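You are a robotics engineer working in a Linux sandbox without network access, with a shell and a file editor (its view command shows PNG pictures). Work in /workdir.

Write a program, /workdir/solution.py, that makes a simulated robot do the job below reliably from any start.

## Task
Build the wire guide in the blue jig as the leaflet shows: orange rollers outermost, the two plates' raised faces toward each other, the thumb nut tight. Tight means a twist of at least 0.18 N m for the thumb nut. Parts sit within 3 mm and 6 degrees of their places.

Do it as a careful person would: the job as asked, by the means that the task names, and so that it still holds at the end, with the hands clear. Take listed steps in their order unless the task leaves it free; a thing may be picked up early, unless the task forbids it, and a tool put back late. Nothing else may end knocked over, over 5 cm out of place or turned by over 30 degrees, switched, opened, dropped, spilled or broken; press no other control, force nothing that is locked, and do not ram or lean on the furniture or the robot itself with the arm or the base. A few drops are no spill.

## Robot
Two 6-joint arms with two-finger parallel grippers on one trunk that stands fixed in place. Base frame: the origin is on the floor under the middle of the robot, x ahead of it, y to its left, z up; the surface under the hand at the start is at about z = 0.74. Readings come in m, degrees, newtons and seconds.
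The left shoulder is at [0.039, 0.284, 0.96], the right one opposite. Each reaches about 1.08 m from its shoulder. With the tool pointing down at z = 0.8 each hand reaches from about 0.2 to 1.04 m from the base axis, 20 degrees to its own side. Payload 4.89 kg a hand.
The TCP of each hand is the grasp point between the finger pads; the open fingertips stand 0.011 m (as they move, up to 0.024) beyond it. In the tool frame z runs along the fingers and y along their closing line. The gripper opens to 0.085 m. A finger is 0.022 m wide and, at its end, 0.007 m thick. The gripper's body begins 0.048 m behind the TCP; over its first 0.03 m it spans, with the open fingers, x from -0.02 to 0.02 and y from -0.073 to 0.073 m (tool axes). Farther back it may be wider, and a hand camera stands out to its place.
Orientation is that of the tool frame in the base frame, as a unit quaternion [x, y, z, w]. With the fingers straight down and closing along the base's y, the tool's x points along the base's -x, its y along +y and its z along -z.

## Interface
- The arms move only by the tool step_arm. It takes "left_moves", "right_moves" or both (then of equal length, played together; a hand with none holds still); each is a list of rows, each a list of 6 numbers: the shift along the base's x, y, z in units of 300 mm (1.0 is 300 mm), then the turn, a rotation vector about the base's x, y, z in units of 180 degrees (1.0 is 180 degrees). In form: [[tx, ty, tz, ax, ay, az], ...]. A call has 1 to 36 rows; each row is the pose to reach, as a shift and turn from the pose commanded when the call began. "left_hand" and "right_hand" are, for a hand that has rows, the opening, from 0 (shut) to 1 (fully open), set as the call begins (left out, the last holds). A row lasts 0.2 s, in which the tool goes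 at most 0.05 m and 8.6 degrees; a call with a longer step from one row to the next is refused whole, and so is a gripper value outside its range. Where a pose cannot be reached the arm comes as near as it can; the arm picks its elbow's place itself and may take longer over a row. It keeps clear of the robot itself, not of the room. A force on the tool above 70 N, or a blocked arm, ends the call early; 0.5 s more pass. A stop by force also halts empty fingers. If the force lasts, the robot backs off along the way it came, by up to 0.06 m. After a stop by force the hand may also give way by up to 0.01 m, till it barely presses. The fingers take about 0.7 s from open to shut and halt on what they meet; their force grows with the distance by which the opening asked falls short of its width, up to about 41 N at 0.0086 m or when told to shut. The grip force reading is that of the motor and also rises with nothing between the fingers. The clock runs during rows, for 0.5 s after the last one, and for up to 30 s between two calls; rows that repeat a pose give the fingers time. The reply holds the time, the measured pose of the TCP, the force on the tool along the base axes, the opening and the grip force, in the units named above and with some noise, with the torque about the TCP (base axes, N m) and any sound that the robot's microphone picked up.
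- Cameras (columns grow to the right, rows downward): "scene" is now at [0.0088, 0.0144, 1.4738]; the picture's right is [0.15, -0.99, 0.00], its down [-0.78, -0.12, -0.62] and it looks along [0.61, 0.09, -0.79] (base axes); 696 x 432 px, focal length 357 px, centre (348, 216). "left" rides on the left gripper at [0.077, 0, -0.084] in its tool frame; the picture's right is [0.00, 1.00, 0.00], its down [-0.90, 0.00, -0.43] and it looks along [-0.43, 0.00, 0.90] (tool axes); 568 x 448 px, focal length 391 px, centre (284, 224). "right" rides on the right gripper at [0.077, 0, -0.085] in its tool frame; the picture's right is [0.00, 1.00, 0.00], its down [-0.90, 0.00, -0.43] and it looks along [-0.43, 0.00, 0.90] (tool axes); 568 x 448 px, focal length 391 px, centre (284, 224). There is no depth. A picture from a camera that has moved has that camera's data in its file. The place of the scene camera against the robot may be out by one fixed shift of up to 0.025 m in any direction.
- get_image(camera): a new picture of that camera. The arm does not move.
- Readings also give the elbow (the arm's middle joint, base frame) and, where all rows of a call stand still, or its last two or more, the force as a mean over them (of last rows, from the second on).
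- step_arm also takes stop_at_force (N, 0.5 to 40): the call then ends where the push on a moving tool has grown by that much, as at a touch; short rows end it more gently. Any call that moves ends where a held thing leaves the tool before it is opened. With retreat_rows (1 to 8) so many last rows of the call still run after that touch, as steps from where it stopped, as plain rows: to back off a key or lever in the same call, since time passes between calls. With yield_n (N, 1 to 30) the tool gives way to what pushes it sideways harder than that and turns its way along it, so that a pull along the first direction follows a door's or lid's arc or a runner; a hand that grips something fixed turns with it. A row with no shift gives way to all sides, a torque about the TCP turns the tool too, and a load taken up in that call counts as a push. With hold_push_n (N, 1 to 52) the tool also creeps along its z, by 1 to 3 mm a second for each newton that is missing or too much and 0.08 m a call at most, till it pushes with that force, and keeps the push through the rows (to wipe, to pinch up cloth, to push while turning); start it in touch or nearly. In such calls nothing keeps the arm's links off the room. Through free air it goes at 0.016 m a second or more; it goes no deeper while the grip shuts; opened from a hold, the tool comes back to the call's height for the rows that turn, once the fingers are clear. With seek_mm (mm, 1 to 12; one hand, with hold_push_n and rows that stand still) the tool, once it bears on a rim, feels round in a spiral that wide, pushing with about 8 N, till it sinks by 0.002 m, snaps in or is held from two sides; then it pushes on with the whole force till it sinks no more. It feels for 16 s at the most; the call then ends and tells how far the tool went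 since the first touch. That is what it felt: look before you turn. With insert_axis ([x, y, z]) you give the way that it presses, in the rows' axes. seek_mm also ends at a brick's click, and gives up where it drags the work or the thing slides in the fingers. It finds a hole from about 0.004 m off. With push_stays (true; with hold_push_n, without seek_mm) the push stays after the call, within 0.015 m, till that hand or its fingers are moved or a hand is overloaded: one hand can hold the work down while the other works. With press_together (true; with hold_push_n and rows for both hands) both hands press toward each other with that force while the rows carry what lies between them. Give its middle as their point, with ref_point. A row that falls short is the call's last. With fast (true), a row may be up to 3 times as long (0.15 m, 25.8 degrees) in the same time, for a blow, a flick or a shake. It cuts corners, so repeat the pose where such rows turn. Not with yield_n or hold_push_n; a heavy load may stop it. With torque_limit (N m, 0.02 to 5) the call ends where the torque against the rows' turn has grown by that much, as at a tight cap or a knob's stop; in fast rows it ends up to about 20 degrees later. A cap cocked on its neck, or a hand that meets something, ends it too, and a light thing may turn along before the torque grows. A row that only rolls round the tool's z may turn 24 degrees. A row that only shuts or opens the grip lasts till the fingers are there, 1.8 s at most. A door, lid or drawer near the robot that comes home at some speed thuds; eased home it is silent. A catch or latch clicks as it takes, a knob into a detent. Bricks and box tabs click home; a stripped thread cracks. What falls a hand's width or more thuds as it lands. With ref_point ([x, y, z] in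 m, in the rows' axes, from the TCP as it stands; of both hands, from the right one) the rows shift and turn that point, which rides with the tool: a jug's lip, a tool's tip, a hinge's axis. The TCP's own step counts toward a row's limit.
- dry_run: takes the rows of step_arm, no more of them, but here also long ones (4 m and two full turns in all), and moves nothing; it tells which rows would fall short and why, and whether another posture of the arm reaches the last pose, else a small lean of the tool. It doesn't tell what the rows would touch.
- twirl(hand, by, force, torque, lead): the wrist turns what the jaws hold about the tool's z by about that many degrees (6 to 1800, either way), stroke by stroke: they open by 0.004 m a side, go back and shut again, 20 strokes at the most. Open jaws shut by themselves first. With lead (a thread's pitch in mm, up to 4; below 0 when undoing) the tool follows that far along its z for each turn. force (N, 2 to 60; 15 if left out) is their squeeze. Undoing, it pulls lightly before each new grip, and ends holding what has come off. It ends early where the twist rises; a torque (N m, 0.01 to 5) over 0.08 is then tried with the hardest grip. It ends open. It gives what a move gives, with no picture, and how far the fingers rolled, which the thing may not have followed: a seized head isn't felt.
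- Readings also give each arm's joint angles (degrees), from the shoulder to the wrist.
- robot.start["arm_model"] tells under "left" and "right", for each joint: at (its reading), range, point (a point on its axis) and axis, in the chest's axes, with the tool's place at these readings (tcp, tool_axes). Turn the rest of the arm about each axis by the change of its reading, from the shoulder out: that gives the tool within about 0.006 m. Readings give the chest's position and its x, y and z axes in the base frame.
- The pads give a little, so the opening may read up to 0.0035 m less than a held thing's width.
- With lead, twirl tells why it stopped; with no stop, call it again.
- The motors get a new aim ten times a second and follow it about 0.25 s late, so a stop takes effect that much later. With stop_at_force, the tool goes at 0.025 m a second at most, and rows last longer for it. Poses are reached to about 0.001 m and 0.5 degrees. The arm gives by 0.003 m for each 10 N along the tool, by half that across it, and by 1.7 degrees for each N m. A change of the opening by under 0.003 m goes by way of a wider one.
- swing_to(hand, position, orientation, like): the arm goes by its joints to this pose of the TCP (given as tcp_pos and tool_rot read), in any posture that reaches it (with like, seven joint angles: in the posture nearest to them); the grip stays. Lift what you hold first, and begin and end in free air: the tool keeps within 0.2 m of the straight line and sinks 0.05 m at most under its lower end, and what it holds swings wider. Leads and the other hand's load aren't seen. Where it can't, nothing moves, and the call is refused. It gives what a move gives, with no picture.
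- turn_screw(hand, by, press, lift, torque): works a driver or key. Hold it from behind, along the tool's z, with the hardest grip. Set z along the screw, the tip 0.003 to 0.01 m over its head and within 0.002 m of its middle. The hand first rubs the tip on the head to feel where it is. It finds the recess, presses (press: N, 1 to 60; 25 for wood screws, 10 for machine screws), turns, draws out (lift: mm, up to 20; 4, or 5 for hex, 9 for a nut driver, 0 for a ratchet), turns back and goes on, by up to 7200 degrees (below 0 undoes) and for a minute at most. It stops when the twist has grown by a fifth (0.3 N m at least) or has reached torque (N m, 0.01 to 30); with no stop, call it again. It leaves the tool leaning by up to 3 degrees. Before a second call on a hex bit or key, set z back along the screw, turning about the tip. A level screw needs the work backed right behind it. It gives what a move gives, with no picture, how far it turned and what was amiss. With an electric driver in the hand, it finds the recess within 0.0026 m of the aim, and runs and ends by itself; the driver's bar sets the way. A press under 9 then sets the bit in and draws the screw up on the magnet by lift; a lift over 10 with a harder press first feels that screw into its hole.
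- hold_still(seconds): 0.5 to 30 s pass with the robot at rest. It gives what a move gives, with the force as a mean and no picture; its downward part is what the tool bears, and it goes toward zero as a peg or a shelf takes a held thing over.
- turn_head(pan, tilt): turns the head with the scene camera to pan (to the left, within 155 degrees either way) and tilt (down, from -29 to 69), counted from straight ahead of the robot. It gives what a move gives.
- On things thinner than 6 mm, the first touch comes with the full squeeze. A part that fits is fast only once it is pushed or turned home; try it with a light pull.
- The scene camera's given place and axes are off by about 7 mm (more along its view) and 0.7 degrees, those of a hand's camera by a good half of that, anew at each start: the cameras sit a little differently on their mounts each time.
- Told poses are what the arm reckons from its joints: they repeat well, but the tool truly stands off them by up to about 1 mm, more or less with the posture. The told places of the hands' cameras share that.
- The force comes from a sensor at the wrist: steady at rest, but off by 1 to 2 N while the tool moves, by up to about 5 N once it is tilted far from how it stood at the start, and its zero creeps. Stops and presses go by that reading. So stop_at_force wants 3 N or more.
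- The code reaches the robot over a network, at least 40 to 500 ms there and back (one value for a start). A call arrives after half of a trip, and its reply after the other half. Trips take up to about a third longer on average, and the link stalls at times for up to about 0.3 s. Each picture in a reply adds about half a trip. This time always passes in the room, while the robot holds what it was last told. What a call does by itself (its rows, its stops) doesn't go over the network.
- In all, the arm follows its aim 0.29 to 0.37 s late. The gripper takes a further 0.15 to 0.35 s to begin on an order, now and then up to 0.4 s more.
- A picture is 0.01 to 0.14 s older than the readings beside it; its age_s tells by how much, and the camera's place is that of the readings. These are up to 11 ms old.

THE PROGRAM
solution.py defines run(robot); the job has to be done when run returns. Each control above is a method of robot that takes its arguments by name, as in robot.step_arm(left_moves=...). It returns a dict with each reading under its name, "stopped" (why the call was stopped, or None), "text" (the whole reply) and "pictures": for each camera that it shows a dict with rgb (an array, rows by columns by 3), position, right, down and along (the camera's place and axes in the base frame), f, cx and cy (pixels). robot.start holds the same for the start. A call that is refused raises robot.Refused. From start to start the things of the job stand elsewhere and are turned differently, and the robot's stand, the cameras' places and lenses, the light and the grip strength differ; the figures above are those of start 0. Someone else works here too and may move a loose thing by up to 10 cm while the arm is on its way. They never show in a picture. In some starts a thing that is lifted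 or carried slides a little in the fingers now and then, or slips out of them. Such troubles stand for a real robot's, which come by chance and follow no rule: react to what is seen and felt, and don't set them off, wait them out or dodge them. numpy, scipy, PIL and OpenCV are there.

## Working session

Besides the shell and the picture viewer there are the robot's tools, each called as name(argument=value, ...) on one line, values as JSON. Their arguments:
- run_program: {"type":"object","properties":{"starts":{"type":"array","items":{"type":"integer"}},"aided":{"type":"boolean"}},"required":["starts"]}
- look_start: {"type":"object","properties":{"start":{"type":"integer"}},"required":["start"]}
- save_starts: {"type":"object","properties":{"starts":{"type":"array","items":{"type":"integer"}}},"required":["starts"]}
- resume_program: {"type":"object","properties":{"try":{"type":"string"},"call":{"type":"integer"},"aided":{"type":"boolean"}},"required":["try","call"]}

Start 0 reads:
t: 0.0
left_tcp_pos: [0.6976, 0.1868, 0.9869]
left_tool_rot: [-0.001, 1.0, 0.0, 0.0]
left_contact_force: [0.0, 0.0, 0.0]
left_moment: [0.0, 0.0, 0.0]
left_opening: 0.0853
left_gripper_force: 0.0
left_joint angles: [8.7, 26.5, 0.0, 80.1, 106.6, 90.0, 8.8]
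left_elbow: [0.2459, 0.3842, 1.34]
right_tcp_pos: [0.5389, -0.3256, 1.0031]
right_tool_rot: [0.0, 1.0, 0.0, 0.0]
right_contact_force: [0.0, 0.0, 0.0]
right_moment: [0.0, 0.0, 0.0]
right_opening: 0.0853
right_gripper_force: 0.1
right_joint angles: [-4.8, 0.4, 0.0, 110.5, 110.9, 90.0, -4.8]
right_elbow: [0.064, -0.4129, 1.3851]
chest position: [-0.0, -0.0, 0.9602]
chest axes: [[1.0, 0.0004, 0.0], [-0.0004, 1.0, 0.0], [0.0, 0.0, 1.0]]
head pan, tilt: [8.6, 51.7]
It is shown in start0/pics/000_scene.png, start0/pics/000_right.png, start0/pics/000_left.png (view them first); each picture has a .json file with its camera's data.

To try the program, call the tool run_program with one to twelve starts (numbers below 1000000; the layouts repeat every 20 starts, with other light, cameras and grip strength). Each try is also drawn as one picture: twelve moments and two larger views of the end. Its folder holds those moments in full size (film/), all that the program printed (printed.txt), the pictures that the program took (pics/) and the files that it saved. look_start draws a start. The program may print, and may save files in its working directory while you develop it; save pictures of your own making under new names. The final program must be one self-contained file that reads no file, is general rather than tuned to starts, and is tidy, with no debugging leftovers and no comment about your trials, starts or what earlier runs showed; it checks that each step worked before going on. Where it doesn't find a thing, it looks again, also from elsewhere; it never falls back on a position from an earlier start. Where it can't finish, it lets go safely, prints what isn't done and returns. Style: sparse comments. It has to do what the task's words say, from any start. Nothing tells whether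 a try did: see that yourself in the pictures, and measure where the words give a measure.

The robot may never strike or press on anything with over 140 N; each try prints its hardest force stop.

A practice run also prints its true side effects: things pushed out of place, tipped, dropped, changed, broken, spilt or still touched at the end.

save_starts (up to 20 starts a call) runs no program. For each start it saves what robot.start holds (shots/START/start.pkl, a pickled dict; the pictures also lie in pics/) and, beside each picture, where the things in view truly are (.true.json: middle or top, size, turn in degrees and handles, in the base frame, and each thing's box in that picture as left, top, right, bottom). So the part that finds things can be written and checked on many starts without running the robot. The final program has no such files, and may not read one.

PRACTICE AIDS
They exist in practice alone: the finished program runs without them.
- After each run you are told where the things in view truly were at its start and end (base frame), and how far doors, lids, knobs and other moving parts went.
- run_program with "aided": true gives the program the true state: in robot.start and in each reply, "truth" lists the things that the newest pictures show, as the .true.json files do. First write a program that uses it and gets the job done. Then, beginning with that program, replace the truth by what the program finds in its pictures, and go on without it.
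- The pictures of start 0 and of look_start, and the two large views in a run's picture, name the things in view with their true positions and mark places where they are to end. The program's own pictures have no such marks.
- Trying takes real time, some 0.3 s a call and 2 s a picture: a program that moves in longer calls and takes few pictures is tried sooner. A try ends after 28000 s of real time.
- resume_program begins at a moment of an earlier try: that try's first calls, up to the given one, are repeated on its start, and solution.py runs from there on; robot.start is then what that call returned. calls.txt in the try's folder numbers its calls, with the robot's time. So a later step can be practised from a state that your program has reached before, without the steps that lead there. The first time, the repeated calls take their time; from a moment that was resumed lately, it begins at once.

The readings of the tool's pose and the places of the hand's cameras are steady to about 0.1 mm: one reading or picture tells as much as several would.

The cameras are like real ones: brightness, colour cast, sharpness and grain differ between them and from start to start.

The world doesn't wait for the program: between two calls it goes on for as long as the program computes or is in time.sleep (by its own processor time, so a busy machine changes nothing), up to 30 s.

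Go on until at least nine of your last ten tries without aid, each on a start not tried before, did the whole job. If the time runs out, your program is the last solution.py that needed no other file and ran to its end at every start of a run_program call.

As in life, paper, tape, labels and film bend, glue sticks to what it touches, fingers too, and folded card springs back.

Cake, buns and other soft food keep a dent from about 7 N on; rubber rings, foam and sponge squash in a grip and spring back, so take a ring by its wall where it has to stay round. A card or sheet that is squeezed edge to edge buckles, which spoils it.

```bash
cd /workdir; ls -laR . | head -50; cat start0/pics/*.json; nproc; free -g; python3 -c "import numpy, scipy, cv2, PIL; print(numpy.__version__, scipy.__version__, cv2.__version__, PIL.__version__)"; pip list 2>/dev/null
```

```text
.:
total 16
drwxr-xr-x  4 agent agent 4096 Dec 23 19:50 .
drwxr-xr-x 22 root  root  4096 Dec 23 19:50 ..
drwxr-xr-x  2 agent agent 4096 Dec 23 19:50 pics
drwxr-xr-x  3 agent agent 4096 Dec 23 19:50 start0

./pics:
total 8
drwxr-xr-x 2 agent agent 4096 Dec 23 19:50 .
drwxr-xr-x 4 agent agent 4096 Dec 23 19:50 ..

./start0:
total 12
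drwxr-xr-x 3 agent agent 4096 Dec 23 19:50 .
drwxr-xr-x 4 agent agent 4096 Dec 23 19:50 ..
drwxr-xr-x 2 agent agent 4096 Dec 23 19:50 pics

./start0/pics:
total 1136
drwxr-xr-x 2 agent agent   4096 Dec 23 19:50 .
drwxr-xr-x 3 agent agent   4096 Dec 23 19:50 ..
-rw-r--r-- 1 agent agent    196 Jan  1  1970 000_left.json
-rw-r--r-- 1 agent agent 374631 Jan  1  1970 000_left.png
-rw-r--r-- 1 agent agent    197 Jan  1  1970 000_right.json
-rw-r--r-- 1 agent agent 285641 Jan  1  1970 000_right.png
-rw-r--r-- 1 agent agent    198 Jan  1  1970 000_scene.json
-rw-r--r-- 1 agent agent 479064 Jan  1  1970 000_scene.png
{"position": [0.6204, 0.1859, 1.071], "right": [-0.0005, 1.0, -0.0014], "down": [0.9018, 0.0011, 0.4322], "along": [0.4322, -0.0011, -0.9018], "f": 391.1, "cx": 284.0, "cy": 224.0, "age_s": 0.037}{"position": [0.4623, -0.3254, 1.0878], "right": [-0.0002, 1.0, -0.001], "down": [0.9022, 0.0006, 0.4312], "along": [0.4313, -0.0009, -0.9022], "f": 391.1, "cx": 284.0, "cy": 224.0, "age_s": 0.021}{"position": [0.0088, 0.0144, 1.4738], "right": [0.1499, -0.9887, 0.0], "down": [-0.7763, -0.1177, -0.6193], "along": [0.6123, 0.0928, -0.7851], "f": 357.3, "cx": 348.0, "cy": 216.0, "age_s": 0.039}2
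               total        used        free      shared  buff/cache   available
Mem:               3           0           3           0           0           3
Swap:              0           0           0
2.3.5 1.16.1 4.12.0 12.3.0
```

View /workdir/start0/pics/000_scene.png

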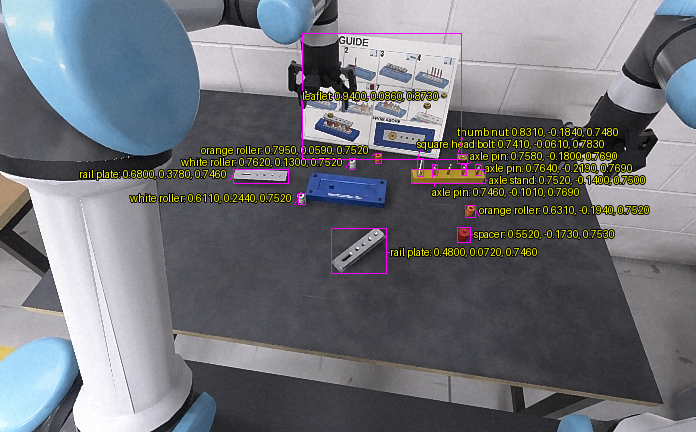

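View /workdir/start0/pics/000_right.png

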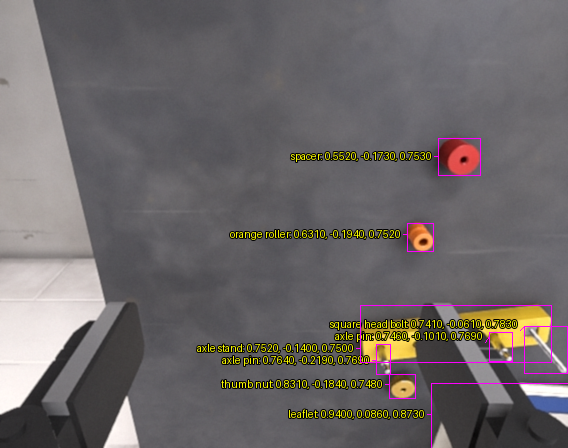

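View /workdir/start0/pics/000_left.png

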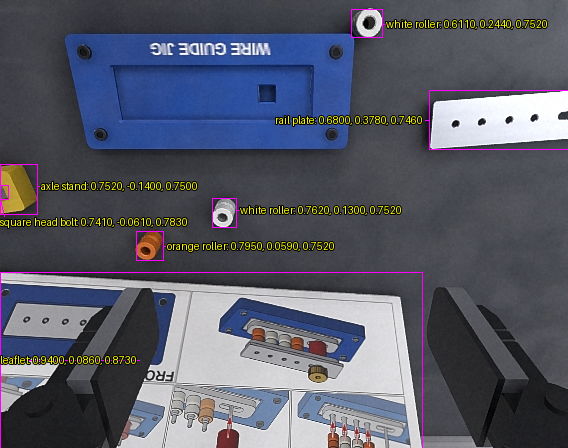

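save_starts(starts=[0,1,2,3,4,5,6,7,8,9,10,11,12,13,14,15,16,17,18,19])

```text
shots/0: start.pkl, pics/000_scene.true.json, pics/000_right.true.json, pics/000_left.true.json
shots/1: start.pkl, pics/000_scene.true.json, pics/000_right.true.json, pics/000_left.true.json
shots/2: start.pkl, pics/000_scene.true.json, pics/000_right.true.json, pics/000_left.true.json
shots/3: start.pkl, pics/000_scene.true.json, pics/000_right.true.json, pics/000_left.true.json
shots/4: start.pkl, pics/000_scene.true.json, pics/000_right.true.json, pics/000_left.true.json
shots/5: start.pkl, pics/000_scene.true.json, pics/000_right.true.json, pics/000_left.true.json
shots/6: start.pkl, pics/000_scene.true.json, pics/000_right.true.json, pics/000_left.true.json
shots/7: start.pkl, pics/000_scene.true.json, pics/000_right.true.json, pics/000_left.true.json
shots/8: start.pkl, pics/000_scene.true.json, pics/000_right.true.json, pics/000_left.true.json
shots/9: start.pkl, pics/000_scene.true.json, pics/000_right.true.json, pics/000_left.true.json
shots/10: start.pkl, pics/000_scene.true.json, pics/000_right.true.json, pics/000_left.true.json
shots/11: start.pkl, pics/000_scene.true.json, pics/000_right.true.json, pics/000_left.true.json
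shots/12: start.pkl, pics/000_scene.true.json, pics/000_right.true.json, pics/000_left.true.json
shots/13: start.pkl, pics/000_scene.true.json, pics/000_right.true.json, pics/000_left.true.json
shots/14: start.pkl, pics/000_scene.true.json, pics/000_right.true.json, pics/000_left.true.json
shots/15: start.pkl, pics/000_scene.true.json, pics/000_right.true.json, pics/000_left.true.json
shots/16: start.pkl, pics/000_scene.true.json, pics/000_right.true.json, pics/000_left.true.json
shots/17: start.pkl, pics/000_scene.true.json, pics/000_right.true.json, pics/000_left.true.json
shots/18: start.pkl, pics/000_scene.true.json, pics/000_right.true.json, pics/000_left.true.json
shots/19: start.pkl, pics/000_scene.true.json, pics/000_right.true.json, pics/000_left.true.json
```

```bash
cd /workdir; ls -R shots | head -40; cat shots/0/pics/*.true.json; python3 -c "
import pickle
s=pickle.load(open('shots/0/start.pkl','rb'))
for k,v in s.items():
    if k=='pictures':
        for c,p in v.items(): print(c,{a:(b.shape if a=='rgb' else b) for a,b in p.items()})
    else: print(repr(k),repr(v))
"
```

```text
shots:
0
1
10
11
12
13
14
15
16
17
18
19
2
3
4
5
6
7
8
9

shots/0:
pics
start.pkl

shots/0/pics:
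000_left.json
000_left.png
000_left.true.json
000_right.json
000_right.png
000_right.true.json
000_scene.json
000_scene.png
000_scene.true.json

shots/1:
pics
start.pkl
{"time_s": 0.0, "things": [{"name": "square head bolt", "centre": [0.741, -0.061, 0.783], "size": [0.012, 0.012, 0.063], "yaw": -82.0, "tilt": 0, "foot_top_z": [0.752, 0.815], "box": [0, 185, 8, 199]}, {"name": "rail plate", "centre": [0.48, 0.072, 0.746], "size": [0.148, 0.038, 0.012], "yaw": -39.0, "tilt": 0, "foot_top_z": [0.74, 0.752]}, {"name": "rail plate", "centre": [0.68, 0.378, 0.746], "size": [0.148, 0.038, 0.012], "yaw": -86.0, "tilt": 180, "foot_top_z": [0.74, 0.752], "box": [429, 90, 568, 149]}, {"name": "axle pin", "centre": [0.746, -0.101, 0.769], "size": [0.008, 0.008, 0.05], "yaw": -82.0, "tilt": 0, "foot_top_z": [0.744, 0.794]}, {"name": "orange roller", "centre": [0.631, -0.194, 0.752], "size": [0.018, 0.017, 0.024], "yaw": 94.0, "tilt": 0, "foot_top_z": [0.74, 0.764]}, {"name": "white roller", "centre": [0.611, 0.244, 0.752], "size": [0.018, 0.017, 0.024], "yaw": 40.0, "tilt": 0, "foot_top_z": [0.74, 0.764], "box": [351, 9, 382, 37]}, {"name": "axle pin", "centre": [0.758, -0.18, 0.769], "size": [0.008, 0.008, 0.05], "yaw": -82.0, "tilt": 0, "foot_top_z": [0.744, 0.794]}, {"name": "white roller", "centre": [0.762, 0.13, 0.752], "size": [0.018, 0.017, 0.024], "yaw": -55.0, "tilt": 0, "foot_top_z": [0.74, 0.764], "box": [212, 198, 236, 227]}, {"name": "axle pin", "centre": [0.764, -0.219, 0.769], "size": [0.008, 0.008, 0.05], "yaw": -82.0, "tilt": 0, "foot_top_z": [0.744, 0.794]}, {"name": "orange roller", "centre": [0.795, 0.059, 0.752], "size": [0.018, 0.017, 0.024], "yaw": 30.0, "tilt": 0, "foot_top_z": [0.74, 0.764], "box": [136, 231, 163, 260]}, {"name": "spacer", "centre": [0.552,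 -0.173, 0.753], "size": [0.026, 0.025, 0.026], "yaw": -125.0, "tilt": 0, "foot_top_z": [0.74, 0.766]}, {"name": "thumb nut", "centre": [0.831, -0.184, 0.748], "size": [0.027, 0.026, 0.016], "yaw": -77.0, "tilt": 0, "foot_top_z": [0.74, 0.756]}, {"name": "leaflet", "centre": [0.94, 0.086, 0.873], "size": [0.42, 0.193, 0.265], "yaw": -94.0, "tilt": 0, "foot_top_z": [0.74, 1.005], "box": [0, 272, 422, 448]}, {"name": "axle stand", "centre": [0.752, -0.14, 0.75], "size": [0.196, 0.036, 0.02], "yaw": -82.0, "tilt": 0, "foot_top_z": [0.74, 0.76], "box": [0, 164, 37, 214]}]}{"time_s": 0.0, "things": [{"name": "square head bolt", "centre": [0.741, -0.061, 0.783], "size": [0.012, 0.012, 0.063], "yaw": -82.0, "tilt": 0, "foot_top_z": [0.752, 0.815], "box": [524, 326, 567, 373]}, {"name": "rail plate", "centre": [0.48, 0.072, 0.746], "size": [0.148, 0.038, 0.012], "yaw": -39.0, "tilt": 0, "foot_top_z": [0.74, 0.752]}, {"name": "rail plate", "centre": [0.68, 0.378, 0.746], "size": [0.148, 0.038, 0.012], "yaw": -86.0, "tilt": 180, "foot_top_z": [0.74, 0.752]}, {"name": "axle pin", "centre": [0.746, -0.101, 0.769], "size": [0.008, 0.008, 0.05], "yaw": -82.0, "tilt": 0, "foot_top_z": [0.744, 0.794], "box": [489, 332, 512, 361]}, {"name": "orange roller", "centre": [0.631, -0.194, 0.752], "size": [0.018, 0.017, 0.024], "yaw": 94.0, "tilt": 0, "foot_top_z": [0.74, 0.764], "box": [407, 223, 433, 251]}, {"name": "white roller", "centre": [0.611, 0.244, 0.752], "size": [0.018, 0.017, 0.024], "yaw": 40.0, "tilt": 0, "foot_top_z": [0.74, 0.764]}, {"name": "axle pin", "centre": [0.758, -0.18, 0.769], "size": [0.008, 0.008, 0.05], "yaw": -82.0, "tilt": 0, "foot_top_z": [0.744, 0.794]}, {"name": "white roller", "centre": [0.762, 0.13, 0.752], "size": [0.018, 0.017, 0.024], "yaw": -55.0, "tilt":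 0, "foot_top_z": [0.74, 0.764]}, {"name": "axle pin", "centre": [0.764, -0.219, 0.769], "size": [0.008, 0.008, 0.05], "yaw": -82.0, "tilt": 0, "foot_top_z": [0.744, 0.794], "box": [376, 344, 390, 374]}, {"name": "orange roller", "centre": [0.795, 0.059, 0.752], "size": [0.018, 0.017, 0.024], "yaw": 30.0, "tilt": 0, "foot_top_z": [0.74, 0.764]}, {"name": "spacer", "centre": [0.552, -0.173, 0.753], "size": [0.026, 0.025, 0.026], "yaw": -125.0, "tilt": 0, "foot_top_z": [0.74, 0.766], "box": [438, 138, 480, 175]}, {"name": "thumb nut", "centre": [0.831, -0.184, 0.748], "size": [0.027, 0.026, 0.016], "yaw": -77.0, "tilt": 0, "foot_top_z": [0.74, 0.756], "box": [389, 374, 415, 398]}, {"name": "leaflet", "centre": [0.94, 0.086, 0.873], "size": [0.42, 0.193, 0.265], "yaw": -94.0, "tilt": 0, "foot_top_z": [0.74, 1.005], "box": [431, 383, 568, 448]}, {"name": "axle stand", "centre": [0.752, -0.14, 0.75], "size": [0.196, 0.036, 0.02], "yaw": -82.0, "tilt": 0, "foot_top_z": [0.74, 0.76], "box": [360, 305, 551, 362]}]}{"time_s": 0.0, "things": [{"name": "square head bolt", "centre": [0.741, -0.061, 0.783], "size": [0.012, 0.012, 0.063], "yaw": -82.0, "tilt": 0, "foot_top_z": [0.752, 0.815], "box": [417, 158, 423, 176]}, {"name": "rail plate", "centre": [0.48, 0.072, 0.746], "size": [0.148, 0.038, 0.012], "yaw": -39.0, "tilt": 0, "foot_top_z": [0.74, 0.752], "box": [331, 228, 386, 273]}, {"name": "rail plate", "centre": [0.68, 0.378, 0.746], "size": [0.148, 0.038, 0.012], "yaw": -86.0, "tilt": 180, "foot_top_z": [0.74, 0.752], "box": [233, 169, 288, 183]}, {"name": "axle pin", "centre": [0.746, -0.101, 0.769], "size": [0.008, 0.008, 0.05], "yaw": -82.0, "tilt": 0, "foot_top_z": [0.744, 0.794], "box": [432, 164, 437, 175]}, {"name": "orange roller", "centre": [0.631, -0.194, 0.752], "size":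 [0.018, 0.017, 0.024], "yaw": 94.0, "tilt": 0, "foot_top_z": [0.74, 0.764], "box": [465, 205, 475, 217]}, {"name": "white roller", "centre": [0.611, 0.244, 0.752], "size": [0.018, 0.017, 0.024], "yaw": 40.0, "tilt": 0, "foot_top_z": [0.74, 0.764], "box": [298, 193, 305, 204]}, {"name": "axle pin", "centre": [0.758, -0.18, 0.769], "size": [0.008, 0.008, 0.05], "yaw": -82.0, "tilt": 0, "foot_top_z": [0.744, 0.794], "box": [461, 164, 466, 175]}, {"name": "white roller", "centre": [0.762, 0.13, 0.752], "size": [0.018, 0.017, 0.024], "yaw": -55.0, "tilt": 0, "foot_top_z": [0.74, 0.764], "box": [349, 158, 355, 169]}, {"name": "axle pin", "centre": [0.764, -0.219, 0.769], "size": [0.008, 0.008, 0.05], "yaw": -82.0, "tilt": 0, "foot_top_z": [0.744, 0.794], "box": [475, 164, 481, 175]}, {"name": "orange roller", "centre": [0.795, 0.059, 0.752], "size": [0.018, 0.017, 0.024], "yaw": 30.0, "tilt": 0, "foot_top_z": [0.74, 0.764], "box": [375, 153, 381, 163]}, {"name": "spacer", "centre": [0.552, -0.173, 0.753], "size": [0.026, 0.025, 0.026], "yaw": -125.0, "tilt": 0, "foot_top_z": [0.74, 0.766], "box": [457, 227, 470, 242]}, {"name": "thumb nut", "centre": [0.831, -0.184, 0.748], "size": [0.027, 0.026, 0.016], "yaw": -77.0, "tilt": 0, "foot_top_z": [0.74, 0.756], "box": [457, 154, 467, 163]}, {"name": "leaflet", "centre": [0.94, 0.086, 0.873], "size": [0.42, 0.193, 0.265], "yaw": -94.0, "tilt": 0, "foot_top_z": [0.74, 1.005], "box": [302, 33, 461, 159]}, {"name": "axle stand", "centre": [0.752, -0.14, 0.75], "size": [0.196, 0.036, 0.02], "yaw": -82.0, "tilt": 0, "foot_top_z": [0.74, 0.76], "box": [411, 169, 485, 183]}]}'stopped' None
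'text' 't: 0.0\nleft_tcp_pos: [0.6976, 0.1868, 0.9869]\nleft_tool_rot: [-0.001, 1.0, 0.0, 0.0]\nleft_contact_force: [0.0, 0.0, 0.0]\nleft_moment: [0.0, 0.0, 0.0]\nleft_opening: 0.0853\nleft_gripper_force: 0.0\nleft_joint angles: [8.7, 26.5, 0.0, 80.1, 106.6, 90.0, 8.8]\nleft_elbow: [0.2459, 0.3842, 1.34]\nright_tcp_pos: [0.5389, -0.3256, 1.0031]\nright_tool_rot: [0.0, 1.0, 0.0, 0.0]\nright_contact_force: [0.0, 0.0, 0.0]\nright_moment: [0.0, 0.0, 0.0]\nright_opening: 0.0853\nright_gripper_force: 0.1\nright_joint angles: [-4.8, 0.4, 0.0, 110.5, 110.9, 90.0, -4.8]\nright_elbow: [0.064, -0.4129, 1.3851]\nchest position: [-0.0, -0.0, 0.9602]\nchest axes: [[1.0, 0.0004, 0.0], [-0.0004, 1.0, 0.0], [0.0, 0.0, 1.0]]\nhead pan, tilt: [8.6, 51.7]'
't' 0.0
'left_tcp_pos' [0.6976, 0.1868, 0.9869]
'left_tool_rot' [-0.001, 1.0, 0.0, 0.0]
'left_contact_force' [0.0, 0.0, 0.0]
'left_moment' [0.0, 0.0, 0.0]
'left_opening' 0.0853
'left_gripper_force' 0.0
'left_joint angles' [8.7, 26.5, 0.0, 80.1, 106.6, 90.0, 8.8]
'left_elbow' [0.2459, 0.3842, 1.34]
'right_tcp_pos' [0.5389, -0.3256, 1.0031]
'right_tool_rot' [0.0, 1.0, 0.0, 0.0]
'right_contact_force' [0.0, 0.0, 0.0]
'right_moment' [0.0, 0.0, 0.0]
'right_opening' 0.0853
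'right_gripper_force' 0.1
'right_joint angles' [-4.8, 0.4, 0.0, 110.5, 110.9, 90.0, -4.8]
'right_elbow' [0.064, -0.4129, 1.3851]
'chest position' [-0.0, -0.0, 0.9602]
'chest axes' [[1.0, 0.0004, 0.0], [-0.0004, 1.0, 0.0], [0.0, 0.0, 1.0]]
'head pan, tilt' [8.6, 51.7]
scene {'position': array([0.0088, 0.0144, 1.4738]), 'right': array([ 0.1499, -0.9887,  0.    ]), 'down': array([-0.7763, -0.1177, -0.6193]), 'along': array([ 0.6123,  0.0928, -0.7851]), 'f': 357.3, 'cx': 348.0, 'cy': 216.0, 'age_s': 0.039, 'rgb': (432, 696, 3)}
right {'position': array([ 0.4623, -0.3254,  1.0878]), 'right': array([-2.e-04,  1.e+00, -1.e-03]), 'down': array([9.022e-01, 6.000e-04, 4.312e-01]), 'along': array([ 4.313e-01, -9.000e-04, -9.022e-01]), 'f': 391.1, 'cx': 284.0, 'cy': 224.0, 'age_s': 0.021, 'rgb': (448, 568, 3)}
left {'position': array([0.6204, 0.1859, 1.071 ]), 'right': array([-5.0e-04,  1.0e+00, -1.4e-03]), 'down': array([0.9018, 0.0011, 0.4322]), 'along': array([ 0.4322, -0.0011, -0.9018]), 'f': 391.1, 'cx': 284.0, 'cy': 224.0, 'age_s': 0.037, 'rgb': (448, 568, 3)}
'arm_model' {'left': {'at': [8.73, 26.5, 0.0, 80.06, 106.6, 90.0, 8.76], 'range': [[-170.0, 170.0], [-95.0, 112.0], [0.0, 0.0], [2.0, 164.0], [-66.0, 273.0], [-170.0, 170.0], [-175.0, 175.0]], 'point': [[0.06, 0.42, 0.0], [0.0391, 0.2836, 0.0], [0.0391, 0.2836, 0.0], [0.2464, 0.3843, 0.3803], [0.6178, 0.3273, 0.2686], [0.5985, 0.2017, 0.2686], [0.6974, 0.1865, 0.1687]], 'axis': [[0.0, 0.0, -1.0], [0.1518, 0.9884, 0.0], [0.0, 0.0, 0.0], [0.1518, 0.9884, 0.0], [-0.1518, -0.9884, 0.0], [0.9884, -0.1518, 0.0008], [-0.0007, 0.0002, 1.0]], 'slides': [False, False, False, False, False, False, False], 'tcp': [0.6975, 0.1865, 0.0267], 'tool_axes': [[-1.0, -0.0006, -0.0007], [-0.0006, 1.0, -0.0002], [0.0007, -0.0002, -1.0]]}, 'right':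 {'at': [-4.8, 0.41, 0.0, 110.51, 110.92, 90.01, -4.82], 'range': [[-170.0, 170.0], [-95.0, 112.0], [0.0, 0.0], [2.0, 164.0], [-66.0, 273.0], [-170.0, 170.0], [-175.0, 175.0]], 'point': [[0.06, -0.42, 0.0], [0.0715, -0.2825, 0.0], [0.0715, -0.2825, 0.0], [0.0636, -0.4133, 0.425], [0.4285, -0.4439, 0.285], [0.4391, -0.3173, 0.285], [0.5388, -0.3257, 0.185]], 'axis': [[0.0, 0.0, 1.0], [0.0836, 0.9965, 0.0], [0.0, 0.0, 0.0], [0.0836, 0.9965, 0.0], [-0.0836, -0.9965, 0.0], [-0.9965, 0.0836, -0.0001], [0.0001, -0.0001, -1.0]], 'slides': [False, False, False, False, False, False, False], 'tcp': [0.5388, -0.3257, 0.043], 'tool_axes': [[-1.0, -0.0004, -0.0001], [-0.0004, 1.0, -0.0001], [0.0001, -0.0001, -1.0]]}}
```

```bash
cd /workdir; mkdir -p tmp; python3 -c "
from PIL import Image
import json
for k in range(0,20,4):
    W=Image.new('RGB',(696*2,432*2))
    for i in range(4):
        W.paste(Image.open(f'shots/{k+i}/pics/000_scene.png'),((i%2)*696,(i//2)*432))
    W.save(f'tmp/scenes{k}.png')
for s in range(20):
    d=json.load(open(f'shots/{s}/pics/000_scene.true.json'))
    print('---',s)
    for t in d['things']:
        if t['name']!='axle pin' or s<3: print('  ',t['name'],t['centre'],t['size'],t['yaw'],t['tilt'])
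" | head -150
```

```text
--- 0
   square head bolt [0.741, -0.061, 0.783] [0.012, 0.012, 0.063] -82.0 0
   rail plate [0.48, 0.072, 0.746] [0.148, 0.038, 0.012] -39.0 0
   rail plate [0.68, 0.378, 0.746] [0.148, 0.038, 0.012] -86.0 180
   axle pin [0.746, -0.101, 0.769] [0.008, 0.008, 0.05] -82.0 0
   orange roller [0.631, -0.194, 0.752] [0.018, 0.017, 0.024] 94.0 0
   white roller [0.611, 0.244, 0.752] [0.018, 0.017, 0.024] 40.0 0
   axle pin [0.758, -0.18, 0.769] [0.008, 0.008, 0.05] -82.0 0
   white roller [0.762, 0.13, 0.752] [0.018, 0.017, 0.024] -55.0 0
   axle pin [0.764, -0.219, 0.769] [0.008, 0.008, 0.05] -82.0 0
   orange roller [0.795, 0.059, 0.752] [0.018, 0.017, 0.024] 30.0 0
   spacer [0.552, -0.173, 0.753] [0.026, 0.025, 0.026] -125.0 0
   thumb nut [0.831, -0.184, 0.748] [0.027, 0.026, 0.016] -77.0 0
   leaflet [0.94, 0.086, 0.873] [0.42, 0.193, 0.265] -94.0 0
   axle stand [0.752, -0.14, 0.75] [0.196, 0.036, 0.02] -82.0 0
--- 1
   square head bolt [0.735, -0.077, 0.783] [0.012, 0.012, 0.063] -79.0 0
   rail plate [0.573, 0.284, 0.746] [0.148, 0.038, 0.012] 103.0 0
   rail plate [0.684, 0.357, 0.746] [0.148, 0.038, 0.012] -110.0 180
   axle pin [0.742, -0.117, 0.769] [0.008, 0.008, 0.05] -79.0 0
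   orange roller [0.82, -0.231, 0.752] [0.018, 0.017, 0.024] -74.0 0
   axle pin [0.749, -0.156, 0.769] [0.008, 0.008, 0.05] -79.0 0
   white roller [0.504, -0.143, 0.752] [0.018, 0.017, 0.024] 103.0 0
   axle pin [0.757, -0.195, 0.769] [0.008, 0.008, 0.05] -79.0 0
   white roller [0.676, -0.149, 0.752] [0.018, 0.017, 0.024] -110.0 0
   axle pin [0.764, -0.235, 0.769] [0.008, 0.008, 0.05] -79.0 0
   orange roller [0.782, 0.185, 0.752] [0.018, 0.017, 0.024] -47.0 0
   spacer [0.556, 0.146, 0.753] [0.026, 0.025, 0.026] -18.0 0
   thumb nut [0.449, 0.041, 0.748] [0.027, 0.026, 0.016] -165.0 0
   axle stand [0.749, -0.156, 0.75] [0.196, 0.036, 0.02] -79.0 0
   leaflet [0.941, 0.054, 0.873] [0.42, 0.193, 0.265] -86.0 0
--- 2
   square head bolt [0.774, -0.028, 0.783] [0.012, 0.012, 0.063] -96.0 0
   rail plate [0.555, 0.306, 0.746] [0.148, 0.038, 0.012] 98.0 0
   rail plate [0.774, 0.44, 0.746] [0.148, 0.038, 0.012] -109.0 180
   axle pin [0.77, -0.068, 0.769] [0.008, 0.008, 0.05] -96.0 0
   orange roller [0.857, -0.144, 0.752] [0.018, 0.017, 0.024] 67.0 0
   axle pin [0.767, -0.108, 0.769] [0.008, 0.008, 0.05] -96.0 0
   white roller [0.604, 0.182, 0.752] [0.018, 0.017, 0.024] -161.0 0
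   axle pin [0.763, -0.148, 0.769] [0.008, 0.008, 0.05] -96.0 0
   white roller [0.515, -0.024, 0.752] [0.018, 0.017, 0.024] -36.0 0
   axle pin [0.759, -0.188, 0.769] [0.008, 0.008, 0.05] -96.0 0
   orange roller [0.647, 0.053, 0.752] [0.018, 0.017, 0.024] -99.0 0
   spacer [0.697, 0.019, 0.753] [0.026, 0.025, 0.026] 85.0 0
   thumb nut [0.665, -0.104, 0.748] [0.027, 0.026, 0.016] -67.0 0
   axle stand [0.767, -0.108, 0.75] [0.196, 0.036, 0.02] -96.0 0
--- 3
   square head bolt [0.696, 0.086, 0.783] [0.012, 0.012, 0.063] -85.0 0
   rail plate [0.455, 0.172, 0.746] [0.148, 0.038, 0.012] 169.0 0
   rail plate [0.536, 0.449, 0.746] [0.148, 0.038, 0.012] -83.0 180
   orange roller [0.501, -0.057, 0.752] [0.018, 0.017, 0.024] -175.0 0
   white roller [0.809, -0.13, 0.752] [0.018, 0.017, 0.024] 68.0 0
   white roller [0.482, -0.007, 0.752] [0.018, 0.017, 0.024] 41.0 0
   orange roller [0.585, 0.052, 0.752] [0.018, 0.017, 0.024] 5.0 0
   spacer [0.586, -0.116, 0.753] [0.026, 0.025, 0.026] 110.0 0
   thumb nut [0.693, 0.156, 0.748] [0.027, 0.026, 0.016] -17.0 0
   axle stand [0.702, 0.006, 0.75] [0.196, 0.036, 0.02] -85.0 0
   leaflet [0.859, 0.127, 0.873] [0.42, 0.193, 0.265] -88.0 0
--- 4
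   rail plate [0.594, 0.39, 0.746] [0.148, 0.038, 0.012] 154.0 0
   rail plate [0.768, 0.42, 0.746] [0.148, 0.038, 0.012] -90.0 180
   orange roller [0.666, 0.297, 0.752] [0.018, 0.017, 0.024] 1.0 0
   white roller [0.845, 0.262, 0.752] [0.018, 0.017, 0.024] 143.0 0
   white roller [0.681, 0.238, 0.752] [0.018, 0.017, 0.024] 141.0 0
   orange roller [0.864, 0.139, 0.752] [0.018, 0.017, 0.024] 148.0 0
   spacer [0.642, 0.109, 0.753] [0.026, 0.025, 0.026] -64.0 0
   thumb nut [0.581, -0.144, 0.748] [0.027, 0.026, 0.016] 99.0 0
   axle stand [0.764, -0.095, 0.75] [0.196, 0.036, 0.02] -89.0 0
--- 5
   square head bolt [0.637, -0.115, 0.783] [0.012, 0.012, 0.063] -101.0 0
   rail plate [0.451, 0.286, 0.746] [0.148, 0.038, 0.012] -84.0 0
   rail plate [0.687, 0.282, 0.746] [0.148, 0.038, 0.012] -110.0 180
   orange roller [0.686, -0.096, 0.752] [0.018, 0.017, 0.024] -38.0 0
   white roller [0.528, 0.195, 0.752] [0.018, 0.017, 0.024] -6.0 0
   white roller [0.833, -0.113, 0.752] [0.018, 0.017, 0.024] -106.0 0
   orange roller [0.381, -0.109, 0.752] [0.018, 0.017, 0.024] 52.0 0
   spacer [0.538, -0.132, 0.753] [0.026, 0.025, 0.026] 165.0 0
   thumb nut [0.73, 0.169, 0.748] [0.027, 0.026, 0.016] 177.0 0
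   leaflet [0.892, 0.155, 0.873] [0.42, 0.193, 0.265] -94.0 0
   axle stand [0.623, -0.194, 0.75] [0.196, 0.036, 0.02] -101.0 0
--- 6
   rail plate [0.536, 0.234, 0.746] [0.148, 0.038, 0.012] -88.0 0
   rail plate [0.778, 0.353, 0.746] [0.148, 0.038, 0.012] -78.0 180
   orange roller [0.581, -0.119, 0.752] [0.018, 0.017, 0.024] -139.0 0
   white roller [0.779, 0.194, 0.752] [0.018, 0.017, 0.024] -137.0 0
   white roller [0.433, 0.139, 0.752] [0.018, 0.017, 0.024] 70.0 0
   orange roller [0.507, 0.018, 0.752] [0.018, 0.017, 0.024] 19.0 0
   spacer [0.687, -0.122, 0.753] [0.026, 0.025, 0.026] 24.0 0
   thumb nut [0.465, -0.041, 0.748] [0.027, 0.026, 0.016] -67.0 0
   axle stand [0.734, 0.013, 0.75] [0.196, 0.036, 0.02] -120.0 0
   leaflet [0.947, 0.13, 0.873] [0.42, 0.193, 0.265] -85.0 0
--- 7
   square head bolt [0.68, 0.065, 0.783] [0.012, 0.012, 0.063] -90.0 0
   rail plate [0.457, 0.232, 0.746] [0.148, 0.038, 0.012] 49.0 0
   rail plate [0.692, 0.465, 0.746] [0.148, 0.038, 0.012] -90.0 180
   orange roller [0.561, -0.078, 0.752] [0.018, 0.017, 0.024] 43.0 0
   white roller [0.477, 0.054, 0.752] [0.018, 0.017, 0.024] 130.0 0
   white roller [0.626, -0.058, 0.752] [0.018, 0.017, 0.024] 131.0 0
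   orange roller [0.73, -0.082, 0.752] [0.018, 0.017, 0.024] 84.0 0
   spacer [0.574, 0.06, 0.753] [0.026, 0.025, 0.026] -13.0 0
   thumb nut [0.839, -0.027, 0.748] [0.027, 0.026, 0.016] 164.0 0
   axle stand [0.68, -0.015, 0.75] [0.196, 0.036, 0.02] -90.0 0
   leaflet [0.853, 0.233, 0.873] [0.42, 0.193, 0.265] -82.0 0
--- 8
   square head bolt [0.776, 0.081, 0.783] [0.012, 0.012, 0.063] -90.0 0
   rail plate [0.558, 0.231, 0.746] [0.148, 0.038, 0.012] 159.0 0
   rail plate [0.667, 0.459, 0.746] [0.148, 0.038, 0.012] -75.0 180
   orange roller [0.727, 0.076, 0.752] [0.018, 0.017, 0.024] -74.0 0
   white roller [0.764, -0.162, 0.752] [0.018, 0.017, 0.024] -144.0 0
   white roller [0.85, 0.048, 0.752] [0.018, 0.017, 0.024] 172.0 0
   orange roller [0.718, 0.009, 0.752] [0.018, 0.017, 0.024] 108.0 0
   spacer [0.863, -0.065, 0.753] [0.026, 0.025, 0.026] 164.0 0
   thumb nut [0.797, 0.265, 0.748] [0.027, 0.026, 0.016] -163.0 0
   axle stand [0.776, 0.001, 0.75] [0.196, 0.036, 0.02] -90.0 0
   leaflet [0.956, 0.308, 0.873] [0.42, 0.193, 0.265] -92.0 0
--- 9
   rail plate [0.549, 0.31, 0.746] [0.148, 0.038, 0.012] -70.0 0
   rail plate [0.672, 0.438, 0.746] [0.148, 0.038, 0.012] -129.0 180
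   orange roller [0.883, -0.014, 0.752] [0.018, 0.017, 0.024] 171.0 0
   white roller [0.846, 0.22, 0.752] [0.018, 0.017, 0.024] 51.0 0
   white roller [0.685, 0.285, 0.752] [0.018, 0.017, 0.024] 128.0 0
   orange roller [0.667, 0.141, 0.752] [0.018, 0.017, 0.024] -84.0 0
   spacer [0.848, 0.275, 0.753] [0.026, 0.025, 0.026] -99.0 0
   thumb nut [0.685, 0.098, 0.748] [0.027, 0.026, 0.016] 169.0 0
   axle stand [0.839, -0.045, 0.75] [0.196, 0.036, 0.02] -89.0 0
--- 10
   square head bolt [0.766, -0.019, 0.783] [0.012, 0.012, 0.063] -89.0 0
   rail plate [0.552, 0.415, 0.746] [0.148, 0.038, 0.012] 147.0 0
   rail plate [0.78, 0.393, 0.746] [0.148, 0.038, 0.012] -116.0 180
   orange roller [0.795, 0.151, 0.752] [0.018, 0.017, 0.024] 103.0 0
   white roller [0.622, -0.086, 0.752] [0.018, 0.017, 0.024] -159.0 0
   white roller [0.813, -0.035, 0.752] [0.018, 0.017, 0.024] 127.0 0
   orange roller [0.811, -0.206, 0.752] [0.018, 0.017, 0.024] 95.0 0
   spacer [0.776, 0.087, 0.753] [0.026, 0.025, 0.026] 132.0 0
   thumb nut [0.561, 0.192, 0.748] [0.027, 0.026, 0.016] 106.0 0
   axle stand [0.767, -0.099, 0.75] [0.196, 0.036, 0.02] -89.0 0
--- 11
   square head bolt [0.615, 0.029, 0.783] [0.012, 0.012, 0.063] -77.0 0
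   rail plate [0.52, 0.35, 0.746] [0.148, 0.038, 0.012] -128.0 0
   rail plate [0.667, 0.371, 0.746] [0.148, 0.038, 0.012] -64.0 180
   orange roller [0.675, 0.175, 0.752] [0.018, 0.017, 0.024] -61.0 0
   white roller [0.517, 0.083, 0.752] [0.018, 0.017, 0.024] -155.0 0
   white roller [0.502, -0.055, 0.752] [0.018, 0.017, 0.024] -110.0 0
   orange roller [0.688, -0.196, 0.752] [0.018, 0.017, 0.024] 103.0 0
   spacer [0.722, -0.076, 0.753] [0.026, 0.025, 0.026] -99.0 0
   thumb nut [0.641, -0.245, 0.748] [0.027, 0.026, 0.016] -133.0 0
   axle stand [0.633, -0.049, 0.75] [0.196, 0.036, 0.02] -77.0 0
   leaflet [0.877, 0.168, 0.873] [0.42, 0.193, 0.265] -95.0 0
--- 12
   square head bolt [0.645, -0.008, 0.783] [0.012, 0.012, 0.063] -91.0 0
```

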